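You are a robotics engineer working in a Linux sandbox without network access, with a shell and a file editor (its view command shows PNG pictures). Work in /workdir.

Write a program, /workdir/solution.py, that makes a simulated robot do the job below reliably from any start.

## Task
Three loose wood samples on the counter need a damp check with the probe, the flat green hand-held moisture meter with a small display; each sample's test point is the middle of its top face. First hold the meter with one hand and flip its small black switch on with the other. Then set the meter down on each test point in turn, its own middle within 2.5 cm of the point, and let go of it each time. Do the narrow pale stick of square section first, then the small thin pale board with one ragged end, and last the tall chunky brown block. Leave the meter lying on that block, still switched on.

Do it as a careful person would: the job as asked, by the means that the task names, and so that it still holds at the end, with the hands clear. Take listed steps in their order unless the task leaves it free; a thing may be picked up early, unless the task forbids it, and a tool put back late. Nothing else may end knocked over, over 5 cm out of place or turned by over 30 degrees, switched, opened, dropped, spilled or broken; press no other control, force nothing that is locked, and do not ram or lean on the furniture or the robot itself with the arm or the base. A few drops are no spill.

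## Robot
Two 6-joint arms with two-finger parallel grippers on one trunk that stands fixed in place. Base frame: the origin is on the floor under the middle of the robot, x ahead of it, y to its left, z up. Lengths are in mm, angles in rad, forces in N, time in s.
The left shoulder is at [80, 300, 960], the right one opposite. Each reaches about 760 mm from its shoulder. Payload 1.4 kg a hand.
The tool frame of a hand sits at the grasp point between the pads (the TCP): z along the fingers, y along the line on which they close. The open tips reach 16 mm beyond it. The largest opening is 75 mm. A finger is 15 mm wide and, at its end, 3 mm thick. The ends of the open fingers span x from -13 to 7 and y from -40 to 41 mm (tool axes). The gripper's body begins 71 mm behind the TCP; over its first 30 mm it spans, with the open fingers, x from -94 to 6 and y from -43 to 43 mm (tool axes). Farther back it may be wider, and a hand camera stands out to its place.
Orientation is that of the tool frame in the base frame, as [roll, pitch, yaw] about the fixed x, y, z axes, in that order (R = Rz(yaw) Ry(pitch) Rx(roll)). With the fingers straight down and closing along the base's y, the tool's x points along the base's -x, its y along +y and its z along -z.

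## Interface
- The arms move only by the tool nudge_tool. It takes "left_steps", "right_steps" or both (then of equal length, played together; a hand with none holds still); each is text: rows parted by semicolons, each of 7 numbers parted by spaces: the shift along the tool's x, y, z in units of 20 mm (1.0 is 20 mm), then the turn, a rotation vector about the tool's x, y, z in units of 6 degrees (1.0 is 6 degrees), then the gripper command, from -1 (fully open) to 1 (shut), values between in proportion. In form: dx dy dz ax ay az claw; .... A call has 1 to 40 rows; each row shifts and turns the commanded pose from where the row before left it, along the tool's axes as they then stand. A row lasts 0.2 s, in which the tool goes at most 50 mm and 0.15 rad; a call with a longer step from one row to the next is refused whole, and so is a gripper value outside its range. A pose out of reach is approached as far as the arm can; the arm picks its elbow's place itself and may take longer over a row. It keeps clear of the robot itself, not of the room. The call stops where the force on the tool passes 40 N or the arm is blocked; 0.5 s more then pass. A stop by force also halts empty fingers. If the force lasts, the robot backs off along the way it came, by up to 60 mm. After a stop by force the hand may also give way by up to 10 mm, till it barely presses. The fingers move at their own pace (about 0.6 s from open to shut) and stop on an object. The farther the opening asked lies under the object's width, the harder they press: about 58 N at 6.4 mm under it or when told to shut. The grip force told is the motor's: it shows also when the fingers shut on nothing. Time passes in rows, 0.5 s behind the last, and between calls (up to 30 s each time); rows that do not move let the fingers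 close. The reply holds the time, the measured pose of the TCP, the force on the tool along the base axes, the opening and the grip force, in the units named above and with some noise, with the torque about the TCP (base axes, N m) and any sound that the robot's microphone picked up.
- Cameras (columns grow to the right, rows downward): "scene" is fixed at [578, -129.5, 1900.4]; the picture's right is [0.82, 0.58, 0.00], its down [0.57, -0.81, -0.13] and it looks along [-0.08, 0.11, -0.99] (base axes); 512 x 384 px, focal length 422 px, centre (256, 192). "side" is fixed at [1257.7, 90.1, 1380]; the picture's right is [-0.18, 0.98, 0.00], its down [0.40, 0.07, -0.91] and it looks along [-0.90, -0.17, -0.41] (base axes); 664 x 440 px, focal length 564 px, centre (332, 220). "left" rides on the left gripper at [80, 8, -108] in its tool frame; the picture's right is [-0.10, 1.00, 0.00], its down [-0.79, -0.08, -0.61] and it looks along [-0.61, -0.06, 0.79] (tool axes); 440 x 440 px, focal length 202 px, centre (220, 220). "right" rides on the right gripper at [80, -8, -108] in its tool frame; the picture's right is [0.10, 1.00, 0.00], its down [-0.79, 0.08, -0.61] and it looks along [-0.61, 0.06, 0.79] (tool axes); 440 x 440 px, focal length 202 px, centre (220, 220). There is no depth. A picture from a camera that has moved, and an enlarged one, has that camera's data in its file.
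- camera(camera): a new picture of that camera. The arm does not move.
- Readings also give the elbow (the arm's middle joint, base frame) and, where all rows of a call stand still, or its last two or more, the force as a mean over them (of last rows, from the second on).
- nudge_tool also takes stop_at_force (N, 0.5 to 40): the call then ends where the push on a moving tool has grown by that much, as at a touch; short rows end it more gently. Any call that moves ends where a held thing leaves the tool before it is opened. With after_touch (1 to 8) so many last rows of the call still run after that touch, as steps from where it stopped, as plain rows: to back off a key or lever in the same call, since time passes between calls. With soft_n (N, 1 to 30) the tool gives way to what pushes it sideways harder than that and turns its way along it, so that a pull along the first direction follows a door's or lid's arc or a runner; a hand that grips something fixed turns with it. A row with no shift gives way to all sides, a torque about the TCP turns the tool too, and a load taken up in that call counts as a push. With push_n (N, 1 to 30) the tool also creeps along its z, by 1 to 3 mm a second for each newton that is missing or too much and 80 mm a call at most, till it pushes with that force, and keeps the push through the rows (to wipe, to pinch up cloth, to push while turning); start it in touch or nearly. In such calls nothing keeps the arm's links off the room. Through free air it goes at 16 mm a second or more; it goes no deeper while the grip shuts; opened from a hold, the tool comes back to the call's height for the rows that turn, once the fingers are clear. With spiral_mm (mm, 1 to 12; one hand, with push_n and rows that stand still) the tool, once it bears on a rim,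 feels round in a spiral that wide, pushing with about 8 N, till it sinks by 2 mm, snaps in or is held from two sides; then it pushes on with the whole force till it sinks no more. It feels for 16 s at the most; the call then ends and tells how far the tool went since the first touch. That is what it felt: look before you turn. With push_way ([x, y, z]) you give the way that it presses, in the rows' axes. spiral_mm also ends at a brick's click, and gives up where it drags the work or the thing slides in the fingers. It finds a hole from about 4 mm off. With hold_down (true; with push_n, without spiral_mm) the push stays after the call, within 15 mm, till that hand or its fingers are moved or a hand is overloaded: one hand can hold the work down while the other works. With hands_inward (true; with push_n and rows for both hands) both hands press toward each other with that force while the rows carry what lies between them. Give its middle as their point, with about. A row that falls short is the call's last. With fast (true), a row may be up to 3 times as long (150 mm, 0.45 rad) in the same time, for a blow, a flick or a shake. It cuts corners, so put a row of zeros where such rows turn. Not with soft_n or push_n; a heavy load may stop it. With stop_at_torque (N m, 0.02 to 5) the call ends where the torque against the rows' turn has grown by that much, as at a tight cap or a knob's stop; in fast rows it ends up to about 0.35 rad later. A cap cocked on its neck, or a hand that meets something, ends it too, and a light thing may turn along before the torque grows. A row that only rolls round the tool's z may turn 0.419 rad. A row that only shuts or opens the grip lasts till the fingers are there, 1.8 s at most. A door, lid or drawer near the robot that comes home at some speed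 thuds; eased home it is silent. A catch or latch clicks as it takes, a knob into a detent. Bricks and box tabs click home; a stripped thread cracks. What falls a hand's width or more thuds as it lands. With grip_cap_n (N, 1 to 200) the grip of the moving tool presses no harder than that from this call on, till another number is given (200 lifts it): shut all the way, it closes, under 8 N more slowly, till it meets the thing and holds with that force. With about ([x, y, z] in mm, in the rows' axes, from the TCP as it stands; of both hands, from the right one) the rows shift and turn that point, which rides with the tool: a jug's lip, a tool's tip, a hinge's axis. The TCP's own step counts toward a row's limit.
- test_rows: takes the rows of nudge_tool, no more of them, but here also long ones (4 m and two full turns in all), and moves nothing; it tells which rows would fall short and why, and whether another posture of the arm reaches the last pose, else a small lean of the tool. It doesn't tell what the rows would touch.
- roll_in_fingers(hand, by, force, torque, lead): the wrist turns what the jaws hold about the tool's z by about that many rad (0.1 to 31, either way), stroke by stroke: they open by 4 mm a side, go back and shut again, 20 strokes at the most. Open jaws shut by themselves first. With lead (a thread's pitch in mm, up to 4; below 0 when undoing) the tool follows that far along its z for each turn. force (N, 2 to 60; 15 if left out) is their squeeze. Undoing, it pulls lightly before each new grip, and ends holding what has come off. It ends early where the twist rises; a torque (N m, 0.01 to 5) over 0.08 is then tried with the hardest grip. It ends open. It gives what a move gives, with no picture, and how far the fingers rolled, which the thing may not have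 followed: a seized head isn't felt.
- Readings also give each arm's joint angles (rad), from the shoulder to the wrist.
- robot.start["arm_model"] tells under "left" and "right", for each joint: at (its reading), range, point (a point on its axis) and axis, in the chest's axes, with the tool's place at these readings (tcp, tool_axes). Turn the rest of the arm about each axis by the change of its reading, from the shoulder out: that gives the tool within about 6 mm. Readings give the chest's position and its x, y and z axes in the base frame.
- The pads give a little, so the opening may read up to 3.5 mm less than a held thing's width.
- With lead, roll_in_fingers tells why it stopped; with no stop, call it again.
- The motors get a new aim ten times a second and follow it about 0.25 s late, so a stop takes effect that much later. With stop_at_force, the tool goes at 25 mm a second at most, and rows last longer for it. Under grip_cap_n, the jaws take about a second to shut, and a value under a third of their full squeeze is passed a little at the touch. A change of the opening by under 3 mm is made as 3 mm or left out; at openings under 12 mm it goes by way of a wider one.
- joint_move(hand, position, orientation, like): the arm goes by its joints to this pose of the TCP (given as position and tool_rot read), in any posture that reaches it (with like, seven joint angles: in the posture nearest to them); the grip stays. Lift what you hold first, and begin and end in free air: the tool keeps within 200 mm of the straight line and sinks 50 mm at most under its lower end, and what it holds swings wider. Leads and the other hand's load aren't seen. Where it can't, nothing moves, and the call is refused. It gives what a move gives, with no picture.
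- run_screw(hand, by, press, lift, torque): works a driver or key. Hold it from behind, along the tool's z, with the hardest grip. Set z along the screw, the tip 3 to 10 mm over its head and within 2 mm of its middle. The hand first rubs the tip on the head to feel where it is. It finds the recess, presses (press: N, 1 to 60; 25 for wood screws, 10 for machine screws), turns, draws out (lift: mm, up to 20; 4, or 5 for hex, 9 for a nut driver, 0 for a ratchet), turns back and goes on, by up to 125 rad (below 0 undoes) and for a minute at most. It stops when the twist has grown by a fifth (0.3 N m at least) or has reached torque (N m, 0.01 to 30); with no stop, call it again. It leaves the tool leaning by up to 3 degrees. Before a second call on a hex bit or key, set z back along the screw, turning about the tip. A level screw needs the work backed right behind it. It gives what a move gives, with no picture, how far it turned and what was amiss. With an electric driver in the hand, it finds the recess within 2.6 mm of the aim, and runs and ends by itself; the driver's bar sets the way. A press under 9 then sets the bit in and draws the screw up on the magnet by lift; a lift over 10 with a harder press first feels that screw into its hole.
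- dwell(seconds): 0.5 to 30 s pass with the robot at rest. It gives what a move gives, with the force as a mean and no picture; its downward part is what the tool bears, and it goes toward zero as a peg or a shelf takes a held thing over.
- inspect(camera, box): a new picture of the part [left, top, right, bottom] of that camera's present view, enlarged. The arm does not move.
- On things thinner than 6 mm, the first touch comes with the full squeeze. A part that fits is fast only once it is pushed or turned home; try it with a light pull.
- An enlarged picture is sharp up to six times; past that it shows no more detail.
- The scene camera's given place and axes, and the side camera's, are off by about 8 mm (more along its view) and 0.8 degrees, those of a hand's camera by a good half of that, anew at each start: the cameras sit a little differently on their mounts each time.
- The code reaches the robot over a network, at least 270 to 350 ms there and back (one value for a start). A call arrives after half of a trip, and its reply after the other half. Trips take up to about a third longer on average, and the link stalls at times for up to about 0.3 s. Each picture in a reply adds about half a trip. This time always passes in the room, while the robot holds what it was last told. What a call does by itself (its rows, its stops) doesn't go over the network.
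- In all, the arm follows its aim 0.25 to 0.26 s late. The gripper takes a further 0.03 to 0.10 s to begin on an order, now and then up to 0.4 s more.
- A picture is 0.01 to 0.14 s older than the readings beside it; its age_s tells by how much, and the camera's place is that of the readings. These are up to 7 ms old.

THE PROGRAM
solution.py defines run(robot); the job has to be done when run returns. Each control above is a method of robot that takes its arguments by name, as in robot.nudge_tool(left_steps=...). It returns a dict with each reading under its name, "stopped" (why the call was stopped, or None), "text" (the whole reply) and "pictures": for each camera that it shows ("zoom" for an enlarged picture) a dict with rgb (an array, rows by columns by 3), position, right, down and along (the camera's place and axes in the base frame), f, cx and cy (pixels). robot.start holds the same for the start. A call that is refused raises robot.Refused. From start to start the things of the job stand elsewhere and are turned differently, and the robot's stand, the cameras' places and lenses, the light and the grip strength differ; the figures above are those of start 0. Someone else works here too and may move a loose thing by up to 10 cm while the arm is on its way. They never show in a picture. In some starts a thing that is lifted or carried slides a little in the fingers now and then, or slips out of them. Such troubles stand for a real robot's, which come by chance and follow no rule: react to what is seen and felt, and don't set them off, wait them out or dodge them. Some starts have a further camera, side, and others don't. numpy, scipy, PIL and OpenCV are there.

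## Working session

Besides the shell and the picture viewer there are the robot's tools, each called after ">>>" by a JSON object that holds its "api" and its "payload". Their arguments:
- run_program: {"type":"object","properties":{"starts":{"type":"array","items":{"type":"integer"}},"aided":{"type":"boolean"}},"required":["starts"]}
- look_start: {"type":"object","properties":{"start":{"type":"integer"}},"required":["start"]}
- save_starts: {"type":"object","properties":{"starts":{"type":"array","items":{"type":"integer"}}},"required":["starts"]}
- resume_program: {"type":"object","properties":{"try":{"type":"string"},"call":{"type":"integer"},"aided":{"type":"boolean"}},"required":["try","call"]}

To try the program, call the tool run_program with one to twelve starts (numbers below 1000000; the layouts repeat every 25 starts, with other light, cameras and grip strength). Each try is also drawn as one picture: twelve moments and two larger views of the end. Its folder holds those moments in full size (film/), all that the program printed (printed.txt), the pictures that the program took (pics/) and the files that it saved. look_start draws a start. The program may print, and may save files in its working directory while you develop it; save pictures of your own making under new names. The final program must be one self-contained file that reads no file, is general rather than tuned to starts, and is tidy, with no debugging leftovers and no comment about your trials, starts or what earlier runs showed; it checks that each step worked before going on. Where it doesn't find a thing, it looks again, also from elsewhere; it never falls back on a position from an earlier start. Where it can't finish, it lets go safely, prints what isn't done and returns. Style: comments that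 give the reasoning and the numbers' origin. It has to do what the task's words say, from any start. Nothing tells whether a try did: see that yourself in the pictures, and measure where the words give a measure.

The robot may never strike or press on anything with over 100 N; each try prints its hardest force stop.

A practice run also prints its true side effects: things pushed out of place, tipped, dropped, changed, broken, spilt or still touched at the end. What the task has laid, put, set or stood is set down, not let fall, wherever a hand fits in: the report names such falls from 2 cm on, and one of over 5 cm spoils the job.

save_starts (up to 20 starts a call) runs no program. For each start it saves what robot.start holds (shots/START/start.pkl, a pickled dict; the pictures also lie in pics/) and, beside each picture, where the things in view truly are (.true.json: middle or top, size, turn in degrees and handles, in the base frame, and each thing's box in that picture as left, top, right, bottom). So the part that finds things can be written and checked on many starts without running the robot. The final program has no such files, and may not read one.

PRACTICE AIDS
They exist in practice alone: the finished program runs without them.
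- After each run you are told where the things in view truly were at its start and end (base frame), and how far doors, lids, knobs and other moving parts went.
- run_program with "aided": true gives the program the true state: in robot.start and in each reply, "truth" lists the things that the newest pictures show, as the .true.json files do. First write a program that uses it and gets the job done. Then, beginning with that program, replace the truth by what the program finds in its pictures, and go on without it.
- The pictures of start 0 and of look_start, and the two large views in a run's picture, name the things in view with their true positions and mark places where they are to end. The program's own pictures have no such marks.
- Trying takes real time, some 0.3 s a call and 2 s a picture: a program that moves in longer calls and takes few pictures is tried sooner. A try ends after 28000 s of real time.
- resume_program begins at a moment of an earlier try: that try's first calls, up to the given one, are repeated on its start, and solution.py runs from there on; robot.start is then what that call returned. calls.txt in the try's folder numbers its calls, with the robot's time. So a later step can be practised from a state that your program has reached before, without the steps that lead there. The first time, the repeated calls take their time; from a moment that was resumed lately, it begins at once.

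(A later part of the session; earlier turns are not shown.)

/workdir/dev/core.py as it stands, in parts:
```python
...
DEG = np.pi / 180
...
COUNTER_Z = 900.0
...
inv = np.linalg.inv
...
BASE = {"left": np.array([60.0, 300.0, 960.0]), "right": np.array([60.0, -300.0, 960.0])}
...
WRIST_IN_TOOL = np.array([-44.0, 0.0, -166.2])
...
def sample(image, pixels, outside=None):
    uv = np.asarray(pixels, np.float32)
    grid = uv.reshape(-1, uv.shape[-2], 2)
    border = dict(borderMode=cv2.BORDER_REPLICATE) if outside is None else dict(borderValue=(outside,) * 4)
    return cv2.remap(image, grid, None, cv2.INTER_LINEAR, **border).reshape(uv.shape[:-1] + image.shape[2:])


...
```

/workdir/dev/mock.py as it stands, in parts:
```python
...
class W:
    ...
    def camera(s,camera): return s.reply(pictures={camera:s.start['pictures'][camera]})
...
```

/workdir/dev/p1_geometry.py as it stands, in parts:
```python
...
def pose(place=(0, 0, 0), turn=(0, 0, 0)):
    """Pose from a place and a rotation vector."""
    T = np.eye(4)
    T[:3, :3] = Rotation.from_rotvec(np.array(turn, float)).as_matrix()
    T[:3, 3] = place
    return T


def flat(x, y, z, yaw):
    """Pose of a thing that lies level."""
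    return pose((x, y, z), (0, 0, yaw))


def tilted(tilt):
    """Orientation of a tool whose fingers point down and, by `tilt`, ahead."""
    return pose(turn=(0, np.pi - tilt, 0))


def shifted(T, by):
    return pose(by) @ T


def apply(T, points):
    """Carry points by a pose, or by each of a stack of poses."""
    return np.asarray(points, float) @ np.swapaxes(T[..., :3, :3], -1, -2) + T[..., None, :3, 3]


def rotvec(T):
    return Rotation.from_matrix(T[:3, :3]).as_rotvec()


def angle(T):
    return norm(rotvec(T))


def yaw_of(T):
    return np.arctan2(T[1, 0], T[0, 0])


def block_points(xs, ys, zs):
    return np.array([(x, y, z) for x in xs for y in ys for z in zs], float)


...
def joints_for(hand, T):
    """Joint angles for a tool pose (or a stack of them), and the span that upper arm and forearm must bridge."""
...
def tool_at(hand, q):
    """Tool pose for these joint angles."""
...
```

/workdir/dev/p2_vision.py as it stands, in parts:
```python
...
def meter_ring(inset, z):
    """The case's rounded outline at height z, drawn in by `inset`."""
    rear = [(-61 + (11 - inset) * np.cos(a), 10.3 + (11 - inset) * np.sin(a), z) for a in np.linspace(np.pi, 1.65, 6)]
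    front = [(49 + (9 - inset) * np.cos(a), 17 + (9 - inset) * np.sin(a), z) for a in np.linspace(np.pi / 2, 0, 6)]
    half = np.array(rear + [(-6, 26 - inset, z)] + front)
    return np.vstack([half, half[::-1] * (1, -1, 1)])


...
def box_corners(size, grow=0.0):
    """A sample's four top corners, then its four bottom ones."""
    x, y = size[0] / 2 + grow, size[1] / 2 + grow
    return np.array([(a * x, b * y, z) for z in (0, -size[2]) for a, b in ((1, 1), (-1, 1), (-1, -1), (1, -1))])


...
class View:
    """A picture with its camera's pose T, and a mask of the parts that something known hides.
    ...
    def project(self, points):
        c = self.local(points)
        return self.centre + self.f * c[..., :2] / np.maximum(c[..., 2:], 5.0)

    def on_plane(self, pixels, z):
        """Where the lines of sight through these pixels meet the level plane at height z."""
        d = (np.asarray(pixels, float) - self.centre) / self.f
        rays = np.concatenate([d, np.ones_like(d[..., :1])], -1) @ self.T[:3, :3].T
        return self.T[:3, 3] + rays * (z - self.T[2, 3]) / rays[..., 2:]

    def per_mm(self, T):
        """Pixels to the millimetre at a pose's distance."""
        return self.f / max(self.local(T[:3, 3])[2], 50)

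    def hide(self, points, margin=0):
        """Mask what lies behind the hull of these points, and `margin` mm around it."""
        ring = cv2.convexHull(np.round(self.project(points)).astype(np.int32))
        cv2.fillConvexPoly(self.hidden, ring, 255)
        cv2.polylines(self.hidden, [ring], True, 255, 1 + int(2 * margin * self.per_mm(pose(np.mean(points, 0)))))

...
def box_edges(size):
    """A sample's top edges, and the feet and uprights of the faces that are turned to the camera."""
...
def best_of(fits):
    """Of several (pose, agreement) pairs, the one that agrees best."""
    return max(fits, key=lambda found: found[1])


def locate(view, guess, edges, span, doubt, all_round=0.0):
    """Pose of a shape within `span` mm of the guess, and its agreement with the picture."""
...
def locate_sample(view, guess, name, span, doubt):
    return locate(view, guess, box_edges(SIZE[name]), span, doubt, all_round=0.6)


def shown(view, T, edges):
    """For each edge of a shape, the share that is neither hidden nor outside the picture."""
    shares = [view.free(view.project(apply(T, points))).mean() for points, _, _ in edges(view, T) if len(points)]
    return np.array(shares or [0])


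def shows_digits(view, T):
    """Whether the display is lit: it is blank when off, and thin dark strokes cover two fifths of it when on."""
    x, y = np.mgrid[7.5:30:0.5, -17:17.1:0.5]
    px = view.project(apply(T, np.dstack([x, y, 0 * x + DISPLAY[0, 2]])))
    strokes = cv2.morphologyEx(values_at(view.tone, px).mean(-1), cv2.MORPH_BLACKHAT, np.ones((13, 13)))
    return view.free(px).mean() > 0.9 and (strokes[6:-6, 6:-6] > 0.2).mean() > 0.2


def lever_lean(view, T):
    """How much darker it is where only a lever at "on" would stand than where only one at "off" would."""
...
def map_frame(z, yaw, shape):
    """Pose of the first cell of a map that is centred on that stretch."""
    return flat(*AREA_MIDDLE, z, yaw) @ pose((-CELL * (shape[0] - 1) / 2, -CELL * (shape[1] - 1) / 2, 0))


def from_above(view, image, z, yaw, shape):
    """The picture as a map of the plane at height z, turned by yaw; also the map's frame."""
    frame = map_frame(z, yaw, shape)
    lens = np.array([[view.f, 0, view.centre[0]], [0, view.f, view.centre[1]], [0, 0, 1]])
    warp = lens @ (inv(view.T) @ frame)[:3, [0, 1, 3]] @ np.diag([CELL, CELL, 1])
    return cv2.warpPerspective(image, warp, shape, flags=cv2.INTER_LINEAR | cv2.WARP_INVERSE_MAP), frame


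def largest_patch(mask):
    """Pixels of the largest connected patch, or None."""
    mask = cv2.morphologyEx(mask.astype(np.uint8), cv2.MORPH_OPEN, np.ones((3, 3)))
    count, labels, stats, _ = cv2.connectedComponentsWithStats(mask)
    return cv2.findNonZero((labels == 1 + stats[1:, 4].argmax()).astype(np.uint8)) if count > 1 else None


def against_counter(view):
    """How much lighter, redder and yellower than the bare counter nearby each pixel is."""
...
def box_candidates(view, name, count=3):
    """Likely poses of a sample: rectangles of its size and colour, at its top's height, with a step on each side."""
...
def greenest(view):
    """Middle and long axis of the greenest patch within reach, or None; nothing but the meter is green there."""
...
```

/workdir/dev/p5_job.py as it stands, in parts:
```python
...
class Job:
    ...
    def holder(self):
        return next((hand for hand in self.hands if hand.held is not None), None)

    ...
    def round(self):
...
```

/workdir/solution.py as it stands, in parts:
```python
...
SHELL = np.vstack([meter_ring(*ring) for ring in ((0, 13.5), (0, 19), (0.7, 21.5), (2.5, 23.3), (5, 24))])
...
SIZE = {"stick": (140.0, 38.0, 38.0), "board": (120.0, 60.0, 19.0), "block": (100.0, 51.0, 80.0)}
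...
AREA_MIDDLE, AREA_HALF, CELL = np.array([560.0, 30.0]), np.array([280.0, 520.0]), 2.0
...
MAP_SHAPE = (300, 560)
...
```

```bash
cd /workdir/dev; cat > p3_hand.py <<'EOF'


# ---------------------------------------------------------------- the hands
class Trouble(Exception):
    """A step did not work out; the job looks at the counter afresh and goes on."""


# Points that span a hand, in the tool's frame: the stated measures of fingers, body and camera, with the taper of the
# fingers and the bulk of the wrist as the pictures show them.
def finger_points(width, side):
    levels = ((16, -6, 3.5), (0, -20, 5.5), (-20, -33, 8), (-45, -62, 14), (-71, -94, 22))
    return np.array([(x, side * (width / 2 + y), z)
                     for z, back, thick in levels for x in (6, back) for y in (0, thick)])


def camera_points(side):
    return np.vstack([block_points((73, 99), (8 * side - 12, 8 * side + 12), (-103, -129)), [(45, 8 * side, -115)]])


BODY_POINTS = np.vstack([block_points((6, -44, -94), (-45, 0, 45), (-71, -101)),
                         block_points((0, -90), (-45, 45), (-170, -240))])
OPEN = 75.0  # the largest opening

# The joints are soft. STIFFNESS (N m per rad) is the torque that each gives as its aim runs ahead of it, and LAG (rad)
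# is how far ahead the aim must be before friction lets it move; both follow from the arm's own readings.
STIFFNESS = np.array([80, 80, 80, 10, 10, 10])
LAG = np.array([0.003, 0.012, 0.007, 0.006, 0.0045, 0.004])


class Link:
    """The robot with its latest readings, and a count of the clicks that it has heard."""

    def __init__(self, robot):
        self.robot, self.reading, self.clicks = robot, dict(robot.start), 0
        self.lenses = dict(robot.start["pictures"])

    def call(self, control, **arguments):
        reply = getattr(self.robot, control)(**arguments)
        self.reading.update(reply)
        self.clicks += "click" in reply.get("heard", "")
        return reply

    def look(self, camera, T=None, points=None, margin=0):
        """A new picture: the whole view, or enlarged (six times at most) on these points and `margin` mm around."""
        if points is None:
            return View(self.call("camera", camera=camera)["pictures"][camera], T)
        whole = View(self.lenses[camera], T)
        size = np.array(whole.rgb.shape[1::-1])
        px = whole.project(points)
        pad = margin * whole.per_mm(pose(np.mean(points, 0)))
        low, high = np.clip(px.min(0) - pad, 0, size), np.clip(px.max(0) + pad, 0, size)
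        half = size / 2 * np.clip(((high - low) / size).max(), 1 / 6, 1)
        middle = np.clip((low + high) / 2, half, size - half)
        box = [int(v) for v in (*middle - half, *middle + half)]
        return View(self.call("inspect", camera=camera, box=box)["pictures"]["zoom"], whole.T)


def between(start, goal, n):
    """n poses on the straight way to the goal."""
    change = inv(start) @ goal
    return [start @ pose(change[:3, 3] * s, rotvec(change) * s) for s in np.arange(1, n + 1) / n]


def rows_needed(start, goal, step):
    """Rows of at most `step` mm; a turn counts as the way of a point 250 mm off, about the hand's length."""
    change = inv(start) @ goal
    return int(max(norm(change[:3, 3]), 250 * angle(change)) / step) + 1


def drive(aims):
    """Play lists of aims, one list a hand and all of one length.

    Rows of 35 mm and 0.14 rad, 40 to a call, stay within what nudge_tool accepts.
    """
    rows = {hand: [] for hand in aims}
    for goals in zip(*aims.values()):
        starts = [(rows[hand] or [hand.aim])[-1] for hand in aims]
        n = max(rows_needed(a, b, 35) for a, b in zip(starts, goals))
        for hand, a, b in zip(aims, starts, goals):
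            rows[hand] += between(a, b, n)
    first = next(iter(aims))
    for k in range(0, len(rows[first]), 40):
        steps = {hand.name + "_steps": hand.rows(rows[hand][k:k + 40]) for hand in aims}
        reply = first.link.call("nudge_tool", **steps)
        for hand in aims:
            # Where the arm was stopped or fell short, the robot counts the next rows from where the tool is.
            short = any(key.startswith(hand.name + " hand out of reach") for key in reply)
            hand.aim = hand.read() if short or reply["stopped"] else rows[hand][k:k + 40][-1]
        if reply["stopped"]:
            raise Trouble("the arm was stopped: " + reply["stopped"])


class Hand:
    """One arm with its gripper and camera.

    `aim` is the commanded pose and read() the one from the motors. `tool` is where the hand is believed to be: the
    reading, turned by `skew` and moved by `shift`; `placed` tells whether a sighting has set those two yet. `went`
    holds, from -1 to 1, the side on which each joint's friction is taken up. `mount` is the camera's pose in the
    tool's frame, and `held` the meter's while the hand holds it.
    """

    def __init__(self, link, name):
        self.link, self.name, self.side = link, name, 1 if name == "left" else -1
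        self.aim, self.went, self.claw = self.read(), np.zeros(6), -1.0
        self.skew, self.shift = np.eye(4), np.zeros(3)
        self.mount = inv(self.aim) @ View(link.lenses[name]).T
        self.held, self.placed = None, False

    def read(self):
        turn = Rotation.from_euler("xyz", self.link.reading[self.name + "_tool_rot"])
        return pose(self.link.reading[self.name + "_position"], turn.as_rotvec())

    @property
    def width(self):
        return self.link.reading[self.name + "_gripper_width"]

    @property
    def tool(self):
        return shifted(self.read() @ self.skew, self.shift)

    def as_read(self, T):
        return shifted(T, -self.shift) @ inv(self.skew)

    def joints(self, T):
        return joints_for(self.name, self.as_read(np.asarray(T)))[0]

    def slack(self, T):
        return slack(self.name, self.as_read(np.asarray(T)))

    def points(self, width=None):
        width = self.width if width is None else width
        return np.vstack([finger_points(width, 1), finger_points(width, -1), BODY_POINTS, camera_points(self.side)])

    def rows(self, aims):
        """The text for nudge_tool, in its units of 20 mm and 6 degrees."""
        steps = [inv(a) @ b for a, b in zip([self.aim] + aims, aims)]
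        rows = [(*T[:3, 3] / 20, *rotvec(T) / (6 * DEG), self.claw) for T in steps]
        return ";".join(" ".join("%.4f" % value for value in row) for row in rows)

    def command(self, aims):
        drive({self: aims})

    def follow(self, joint_path):
        """Go through these joint angles, aiming ahead by the present sag and by each joint's friction."""
        now = self.joints(self.tool)
        lag = joints_for(self.name, self.aim)[0] - now
        sag = lag - self.went * LAG
        went, aims = self.went, []
        for q, step in zip(joint_path, np.diff(np.vstack([now, joint_path]), axis=0)):
            # A joint that has less than 0.004 rad (1 to 2 mm at the tool) to go is only partly wound up for it.
            went = went + np.minimum(np.abs(step) / 0.004, 1) * (np.sign(step) - went)
            aims.append(tool_at(self.name, q + sag + went * LAG))
        self.command(aims)
        # A joint that moved has its friction taken up that way; one that stuck has it somewhere between.
        moved = self.joints(self.tool) - now
        taken_up = (joints_for(self.name, self.aim)[0] - self.joints(self.tool) - lag) / LAG
        self.went = np.where(np.abs(moved) > 0.004, went if len(aims) > 2 else np.sign(moved),
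                             np.clip(self.went + taken_up, -0.8, 0.8))

    def arc(self, start, goal, step):
        """Poses on the way that turns all joints evenly; unlike a straight line, it stays within their ranges."""
        a, b = self.joints(start), self.joints(goal)
        n = max(rows_needed(start, goal, step), int(np.abs(b - a).max() / (0.005 * step)) + 1)
        return [shifted(tool_at(self.name, a + (b - a) * s) @ self.skew, self.shift) for s in np.arange(1, n + 1) / n]

    def swing(self, goal):
        """Go by an arc through free air."""
        self.follow(self.joints(self.arc(self.tool, goal, 20)))

    def move(self, goal, step):
        """Go in a straight line, `step` mm to a row."""
        if self.slack(goal) < 0.5:
            raise Trouble("the %s hand cannot reach that far" % self.name)
        self.follow(self.joints(between(self.tool, goal, rows_needed(self.tool, goal, step))))

    def settle(self, goal, within=1.5, tries=5):
        """Go slowly, and correct until the reading is `within` mm and a degree of the goal."""
        for _ in range(tries):
            left = inv(self.tool) @ goal
            if norm(left[:3, 3]) < within and angle(left) < 1 * DEG:
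                break
            self.move(goal, 6)

    def wound(self, force, point):
        """How far the joints' aims must run ahead for the hand to press with `force` at `point`."""
        q, local = self.joints(self.tool), apply(inv(self.tool), [point])
        # The point's way in mm for 0.001 rad of a joint is that joint's lever in m.
        levers = [apply(tool_at(self.name, q + step) - tool_at(self.name, q), local)[0] for step in 0.001 * np.eye(6)]
        return np.array(levers) @ force / STIFFNESS

    def jaws(self, width):
        self.claw = 1 - 2 * width / OPEN
        self.command([self.aim] * 2)

    def cover_from_afar(self, view, margin):
        """Mask this hand and its arm (65 mm round the links' axes) in the scene camera's picture."""
        elbow = self.link.reading[self.name + "_elbow"] + self.shift
        for part in (finger_points(self.width, 1), finger_points(self.width, -1), BODY_POINTS,
                     np.vstack([camera_points(self.side), [(0, 0, -115)]])):
            view.hide(apply(self.tool, part), margin)
        view.hide([apply(self.tool, [WRIST_IN_TOOL])[0], elbow], 65)
        view.hide([BASE[self.name], elbow], 65)

    def look(self, points=None, margin=0):
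        """A picture from the hand's camera, with its own fingers masked."""
        view = self.link.look(self.name, self.tool @ self.mount, points, margin)
        view.T = self.tool @ self.mount  # from the readings that came with the picture
        for side in (1, -1):
            view.hide(apply(self.tool, finger_points(self.width, side)))
        return view

    def calibrate(self):
        """Find how the camera truly sits on its mount (stated to some 5 mm and 0.5 degrees) from the open fingers."""
        view = self.look(apply(self.tool, [(0, -40, 16), (0, 40, 16)]), 20)
        view.T, view.hidden[:] = self.mount, 0
        fingers, agree = locate(view, np.eye(4), finger_edges, 14, (6, 6, 6, 0.008, 0.008, 0.008))
        if agree > 0.6:
            self.mount = inv(fingers) @ self.mount
        return agree > 0.6

    def take_bearing(self, known, seen, sure=False):
        """A thing that lies at `known` showed at `seen`: put the difference down to the hand.

        Returns the thing's pose as the corrected hand sees it. The hands lie up to about 6 degrees off their readings,
        and the scene camera adds some. A larger turn more likely means that the thing itself has been turned, unless
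        it is `sure` to be as known; it then stays with the thing.
        """
        skew = self.skew @ inv(self.tool) @ known @ inv(seen) @ self.tool
        in_hand = inv(self.tool) @ seen
        if sure or angle(skew) < (6.5 if self.placed else 9.5) * DEG or angle(inv(self.skew) @ skew) < 4 * DEG:
            self.skew = pose(turn=rotvec(skew))
        self.shift = self.shift + (known - self.tool @ in_hand)[:3, 3]
        self.placed = True
        return self.tool @ in_hand
EOF
cat > p4_plan.py <<'EOF'


# ---------------------------------------------------------------- what stands on the counter
METER_POINTS = block_points((-72, -36, 0, 36, 72), (-26, 0, 26), (0,))  # its footprint, pins included
METER_HULL = np.vstack([SHELL, meter_ring(-1, 7), meter_ring(3, 0), block_points((-50, -33), (-5, 5), (36,)),
                        block_points((73,), (-10, 10), (8, 16))])  # case, lever and pins
UNDERSIDE = np.array([(x, y, 0.0) for x in range(-68, 55, 2) for y in range(-21, 22, 2)])
MIDDLE_X = -4.0  # between the middle of the case (-7), on which it balances, and the middle with the pins (0)
CLUTTER_Z = COUNTER_Z + 40  # the tools that lie about on the counter are lower than this
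MAP_CORNER = map_frame(COUNTER_Z, 0, MAP_SHAPE)[:2, 3]


def box_gap(points, T, size):
    """Distance of each point from a box whose top face has the pose T."""
    local = apply(inv(T), points.reshape(-1, 3)) + (0, 0, size[2] / 2)
    return norm(np.maximum(np.abs(local) - np.array(size) / 2, 0), axis=1).reshape(points.shape[:-1])


def at_level(view, T, z):
    """Slide a pose along the camera's line of sight to the height at which the thing must lie."""
    return flat(*view.on_plane(view.project(T[:3, 3]), z), yaw_of(T))


class Counter:
    """Where the samples and the meter were last seen, and maps of the distance from the edge and from other things.

    `meter` is None while a hand holds it. `under` names the sample on which it lies level, and `lit` tells whether it
    is on (None where the picture leaves that open). An `eye` is a function that takes a new picture, as Hand.look.
    """

    def __init__(self):
        self.samples, self.meter, self.under, self.lit = {}, None, None, None
        self.from_edge = self.from_clutter = np.full(MAP_SHAPE[::-1], 200.0)

    def fit_sample(self, eye, name, guess):
        """The sample's pose near the guess, its agreement, and the share of its edges that is in sight."""
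        view = eye([guess[:3, 3]], 105)
        if self.meter is not None:
            view.hide(apply(self.meter, METER_HULL), 2)
        T, agree = locate_sample(view, guess, name, 10, (10, 10, 25, 0.025, 0.025, 0.06))
        return at_level(view, T, guess[2, 3]), agree, shown(view, guess, box_edges(SIZE[name])).mean()

    def has_left(self, eye, name):
        """Whether enough of a sample's place is in sight to tell that it is no longer there."""
        _, agree, in_sight = self.fit_sample(eye, name, self.samples[name])
        return in_sight > 0.4 and agree < 0.48

    def find_sample(self, eye, whole, name):
        """Look where the sample last was, then everywhere. One that the meter covers too much to be fitted stays."""
        known = self.samples.get(name)
        covered = (known is not None and self.meter is not None
                   and box_gap(apply(self.meter, UNDERSIDE), known, SIZE[name]).min() < 3)

        def guesses():
            if known is not None:
                yield known
            if not covered:
                yield from box_candidates(whole, name)

        for guess in guesses():
            T, agree, in_sight = self.fit_sample(eye, name, guess)
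            if agree > 0.5 and (in_sight > 0.6 or covered):
                self.samples[name] = T
                return True
        return covered

    def resting(self, T):
        """The pose in which a meter at T's place and heading comes to rest on the counter and the samples.

        That is the plane which clears all that lies under it and is lowest at the meter's middle; after a slip the
        meter may well lean on a sample.
        """
        level = T = flat(*T[:3, 3], yaw_of(T))
        for _ in range(2):
            points = apply(T, UNDERSIDE)
            ground = np.full(len(points), COUNTER_Z)
            for name, top in self.samples.items():
                over = np.all(np.abs(apply(inv(top), points)[:, :2]) < np.array(SIZE[name][:2]) / 2 - 2, axis=1)
                ground[over] = np.maximum(ground[over], top[2, 3])
            plane = np.c_[np.ones(len(points)), UNDERSIDE[:, :2]]
            bounds = [(0, None), (-0.7, 0.7), (-0.7, 0.7)]
            z, nose_up, left_up = linprog((1, MIDDLE_X, 0), -plane, -ground, bounds=bounds).x
            pitch = np.arcsin(nose_up)
            T = (shifted(level, (0, 0, z - level[2, 3])) @ pose(turn=(0, -pitch, 0))
                 @ pose(turn=(np.arcsin(left_up / np.cos(pitch)), 0, 0)))
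        return T

    def laid(self, view, T):
        """Slide a fitted meter along the line of sight until it rests on something."""
        top = view.project(apply(T, [(0, 0, 22)])[0])
        for _ in range(3):
            T = self.resting(T)
            seen = apply(T, [(0, 0, 22)])[0]
            T = shifted(T, view.on_plane(top, seen[2]) - seen)
        return T

    def find_meter(self, eye, whole):
        """Fit the meter, both ways round, to the greenest patch; see whether it is on and what it lies on."""
        middle = greenest(whole)
        if middle is None:
            return False
        view = eye([middle[:3, 3]], 105)
        fits = []
        for turn in (0, np.pi):
            guess = middle @ flat(0, 0, 0, turn) @ pose((7, 0, 0))
            for _ in range(2):
                fits.append(locate(view, self.laid(view, guess), meter_edges, 12, (10, 10, 20, 0.08, 0.08, 0.1)))
                guess = fits[-1][0]
        T, agree = best_of(fits)
        if agree < 0.45:
            return False
        # Glare can blank a lit display, so only the lever proves "off"; it is small and needs a close fit to be read.
        lean = lever_lean(view, T) if agree > 0.8 else 0
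        self.lit = True if lean > 0.3 or shows_digits(view, T) else False if lean < -0.15 else None
        self.meter = self.laid(view, T)
        level = self.meter[2, 2] > 0.999
        self.under = next((name for name, top in self.samples.items()
                           if level and abs(top[2, 3] - self.meter[2, 3]) < 2), None)
        return True

    def search(self, eye, wanted):
        """Look for the wanted things through this eye; returns those that it did not find."""
        whole = eye()
        return [name for name in wanted
                if not (self.find_meter(eye, whole) if name == "meter" else self.find_sample(eye, whole, name))]

    def map_free_room(self, whole):
        """The top is the hull of what looks like wood; all else on it, bar small white flecks, is in the way."""
        light, red, yellow = cv2.split(against_counter(whole))
        wood = ((np.abs(red) < 0.09) & (yellow > -0.1) & (light > -0.6)).astype(np.uint8)
        white = (light > 0) & (wood == 0) & (np.abs(red) < 0.2)
        flecks = white & (cv2.morphologyEx(white.astype(np.uint8), cv2.MORPH_OPEN, np.ones((15, 15))) == 0)
        if self.meter is not None:
            whole.hide(apply(self.meter, METER_HULL), 6)
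        for name, T in self.samples.items():
            whole.hide(apply(T, box_corners(SIZE[name], 10)))
        top = np.zeros(MAP_SHAPE[::-1], np.uint8)
        bare = from_above(whole, wood, COUNTER_Z, 0, MAP_SHAPE)[0]
        cv2.fillConvexPoly(top, cv2.convexHull(largest_patch(bare)), 1)
        things = ((wood == 0) & ~flecks & (whole.hidden == 0)).astype(np.uint8)
        things = from_above(whole, things, COUNTER_Z + 10, 0, MAP_SHAPE)[0]
        things = cv2.morphologyEx(things & cv2.erode(top, np.ones((15, 15))), cv2.MORPH_OPEN, np.ones((4, 4)))
        self.from_edge = CELL * cv2.distanceTransform(top, cv2.DIST_L2, 5)
        self.from_clutter = CELL * np.minimum(cv2.distanceTransform(1 - things, cv2.DIST_L2, 5), 200)

    @staticmethod
    def lookup(chart, points):
        cells = np.round((points[..., :2] - MAP_CORNER) / CELL).astype(int)
        return chart[np.clip(cells[..., 1], 0, chart.shape[0] - 1), np.clip(cells[..., 0], 0, chart.shape[1] - 1)]

    def gaps(self, points, but=None):
        """For each set of points, its distance from the clutter and the samples, `but` for one."""
        gap = np.hypot(self.lookup(self.from_clutter, points), np.maximum(points[..., 2] - CLUTTER_Z, 0)) + 3
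        for name, T in self.samples.items():
            if name != but:
                gap = np.minimum(gap, box_gap(points, T, SIZE[name]))
        return gap.min(-1)

    def room(self, points):
        """As gaps, with the counter's top counted too."""
        return np.minimum(self.gaps(points), points[..., 2].min(-1) - COUNTER_Z)


# ---------------------------------------------------------------- planning
def grip_pose(x, tilt):
    """Pose of the tool in the meter's frame: across its sides at x, the lowest corner of the tips 3 mm over its foot."""
    return pose((x, 0, 3 + 16 * np.cos(tilt) + 5.7 * np.sin(tilt))) @ tilted(tilt)


# The grips on offer. Tilting the hand and gripping toward the rear both add reach. But far from its middle the
# meter's weight twists it in the pads, and tilted beyond 40 degrees the camera sees it nearly end-on.
GRIP_X, GRIP_TILT = (a.ravel() for a in np.meshgrid([20, 5, -10, -25, -42], np.arange(10, 66, 5) * DEG))
GRIPS = np.array([grip_pose(x, tilt) for x, tilt in zip(GRIP_X, GRIP_TILT)])
GRIP_COST = (3 * (np.minimum(GRIP_X + 5, 0) / 40) ** 2 + 0.3 * (GRIP_TILT - 25 * DEG) ** 2
             + np.maximum(GRIP_TILT / DEG - 40, 0) ** 2 / 100)
HOVER = 35.0  # from this high over their grip, the fingers clear the 24 mm case
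STOPOVER = 2.0  # cost of one more setting down and picking up; a margin that will only just do costs twice that
HOPELESS = 1000.0


def pinch(room, plenty, least):
    """Cost of a margin: nothing where there is plenty, 4 at the least that will do, rising steeply below."""
    return 4 * (np.maximum(plenty - room, 0) / (plenty - least)) ** 3


def flip_room(x, tilt):
    """Gap between the two hands as the switch is flipped: a linear fit to their shapes, over the holder's grip."""
    return np.where(x > -17, 43 + 0.42 * np.minimum(x, 12) - 0.92 * tilt / DEG, 0)


FLIP_COST = np.where(flip_room(GRIP_X, GRIP_TILT) > 12, pinch(flip_room(GRIP_X, GRIP_TILT), 26, 12), np.inf)


def grip_of(held):
    """Place along the meter, height and tilt of the tool, from the meter's pose in the hand."""
    grip = inv(held)
    return grip[0, 3], grip[2, 3], np.arctan2(grip[0, 2], -grip[2, 2])


def squared(held):
    """The pads centre the meter and square it up; it can only slide and swing in the plane between them."""
    x, z, tilt = grip_of(held)
    return inv(pose((x, 0, z)) @ tilted(tilt))


def fit_to_flip(hand):
    """Whether the grip as it turned out, a little off the planned one, leaves the other hand room."""
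    x, _, tilt = grip_of(hand.held)
    return flip_room(x, tilt) > 9


def handling_cost(counter, hand, rests, support, grips):
    """Cost of standing the meter at each of `rests`, or lifting it from there, with each of `grips`.

    The tips are steered by sight to within 3 mm; the rest of the hand needs 10 mm, for its unsure turn.
    """
    tools = rests[:, None] @ grips
    reach = np.minimum(hand.slack(tools), hand.slack(shifted(tools, (0, 0, HOVER))))
    cost = np.full(reach.shape, np.inf)
    ok = reach > 7
    points = hand.points(OPEN)
    tips = points[:, 2] > -30
    cost[ok] = (pinch(reach[ok], 38, 10) + pinch(counter.gaps(apply(tools[ok], points[tips]), support), 25, 3)
                + pinch(counter.room(apply(tools[ok], points[~tips])), 32, 10))
    return cost


def rests_on(counter, name):
    """Poses of the meter with its middle on a sample's test point, at any heading away from the robot, and costs."""
    top = counter.samples[name]
    rests = np.array([flat(*top[:3, 3], yaw) @ pose((-MIDDLE_X, 0, 0)) for yaw in np.arange(-90, 91, 6) * DEG])
    return rests, pinch(counter.gaps(apply(rests, METER_POINTS), name), 25, 6)


def free_spots(counter):
    """Poses of the meter on the bare counter in front of the robot, clear of things and of the edge, and costs."""
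    spots = np.array([flat(x, y, COUNTER_Z, yaw * DEG) for x in range(390, 660, 22) for y in range(-330, 391, 24)
                      for yaw in range(-60, 61, 20)])
    cost = (pinch(counter.gaps(apply(spots, METER_POINTS)), 40, 16)
            + pinch(counter.lookup(counter.from_edge, spots[:, :3, 3]), 95, 52))
    return spots[cost < 6], cost[cost < 6]


def effort(a, b):
    """A small cost for carrying the meter from a to b, to choose among equally good places."""
    return norm((a - b)[:2, 3]) / 1000 + 0.2 * yaw_of(inv(a) @ b) ** 2


class Route:
    """Costs of doing the remaining steps, with stops on the bare counter to change the grip or the hand.

    They are worked out from the last step backward, so that the meter is never left where no hand can go on with it.
    `to_go[hand]` is the cost from holding it in each grip; `from_rest` and `from_spot` are those from its lying in
    each pose on the next sample and on the counter.
    """

    def __init__(self, counter, hands, steps):
        self.counter, self.step = counter, steps[0]
        self.spots, spot_cost = free_spots(counter)
        at_spots = {h: handling_cost(counter, h, self.spots, None, GRIPS) for h in hands}
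        self.to_go = {h: np.zeros(len(GRIPS)) for h in hands}

        def onward(lift):
            return np.min([(lift[h] + GRIP_COST + self.to_go[h]).min(1, initial=HOPELESS) for h in hands], 0)

        for step in reversed(steps):
            if step in SIZE:
                self.rests, cost = rests_on(counter, step)
                at_rests = {h: handling_cost(counter, h, self.rests, step, GRIPS) for h in hands}
                self.from_rest = cost + (onward(at_rests) if step != steps[-1] else 0)
                direct = {h: (at_rests[h] + self.from_rest[:, None]).min(0) for h in hands}
            else:
                direct = {h: FLIP_COST + self.to_go[h] for h in hands}
            self.to_go = direct
            for _ in range(3):  # up to three stops before a step
                self.from_spot = STOPOVER + spot_cost + onward(at_spots)
                stopping = {h: (at_spots[h] + self.from_spot[:, None]).min(0, initial=np.inf) for h in hands}
                self.to_go = {h: np.minimum(direct[h], stopping[h]) for h in hands}

    def pick(self, hand, failed):
        """Cost and number of this hand's best grip on the meter as it lies; grips like the failed ones cost more."""
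        lift = handling_cost(self.counter, hand, self.counter.meter[None], self.counter.under, GRIPS)[0]
        cost = lift + GRIP_COST + np.minimum(self.to_go[hand], HOPELESS)
        for grip in (grip for who, grip in failed if who is hand):
            cost[(GRIP_X == GRIP_X[grip]) & (np.abs(GRIP_TILT - GRIP_TILT[grip]) < 12 * DEG)] += STOPOVER
        return cost.min(), cost.argmin()

    def destination(self, hand, direct):
        """Where the meter that this hand holds goes next: its pose there, and the sample under it or None."""
        options = [(self.spots, self.from_spot, None)]
        if direct and self.step in SIZE:
            options.append((self.rests, self.from_rest, self.step))
        best = np.inf, None, None
        for rests, onward, support in options:
            costs = handling_cost(self.counter, hand, rests, support, inv(hand.held)[None])[:, 0] + onward
            for cost, T in zip(costs, rests):
                best = min(best, (cost + effort(hand.tool @ hand.held, T), T, support), key=lambda option: option[0])
        if best[1] is None:
            raise Trouble("there is no place within reach to set the meter down")
        return best[1:]


def from_arm(hand, tool, T):
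    """How far T lies, seen from above, from the line between the shoulder and the tool."""
    return norm(np.linspace(BASE[hand.name], tool[:3, 3], 20)[:, :2] - T[:2, 3], axis=1).min()


# The lever is pushed with the edge of the free hand's shut fingers, 11 mm behind their ends: the thin ends themselves
# would slide under its overhang and push at its foot. The places of that point are given in the meter's frame, with y
# toward the holder's side.
PUSH_POINT = np.array([5.6, 0, 5])
STAND_OFF = (-80, -88, 68)  # far enough off for hands whose readings disagree by 40 mm
APPROACH = ((-66, -38, 42), (-61, 5, 36), (-56, 5, 31.5))  # each nearer, as the sightings get surer
LEVER = (-50.5, 5, 31)  # the rear face of the lever at "off", near its top


def poke(holder, x, y, z):
    """Pose of the free hand, in the meter's frame, with its PUSH_POINT at x, y, z.

    It comes from its own side, sloping down by 12 degrees and a little from the rear, which keeps the two grippers
    apart and lets its camera see the meter.
    """
    s = holder.side
    from_rear = np.clip(16 - 0.35 * grip_of(holder.held)[0], 9, 20) * DEG
    return pose((x, s * y, z), (-s * 102 * DEG, 0, 0)) @ pose(turn=(0, from_rear, 0)) @ pose(-PUSH_POINT)


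def flip_station(counter, holder, other):
    """Where to hold the meter for the flip: in reach of both hands, and low over bare counter in case it slips."""
    stations = np.array([flat(x, y, z, -holder.side * yaw * DEG) for x in range(400, 661, 20)
                         for y in range(-200, 201, 25) for z in (945, 970, 1000, 1025) for yaw in range(0, 61, 12)])
    footprints = apply(stations, METER_POINTS)
    cost = pinch(counter.lookup(counter.from_edge, stations[:, :3, 3]), 100, 45) + (stations[:, 2, 3] - 945) / 80
    cost += 0.2 * pinch(counter.gaps(footprints * (1, 1, 0) + (0, 0, COUNTER_Z)), 20, 0)
    cost += pinch(counter.room(footprints), 40, 22)
    # The free hand is tested at its stand-off and with the lever pushed over.
    for hand, T, width in ((holder, inv(holder.held), 54), (other, poke(holder, -35, 5, 31), 0),
                           (other, poke(holder, *STAND_OFF), 0)):
        tools = stations @ T
        cost += pinch(hand.slack(tools), 35, 10) + pinch(counter.room(apply(tools, hand.points(width))), 45, 22)
    cost += [effort(holder.tool @ holder.held, T) for T in stations]
    return stations[cost.argmin()]
EOF
awk 'length>120{print FILENAME": "FNR": "length}' p3_hand.py p4_plan.py
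```

```text
p4_plan.py: 166: 121
```

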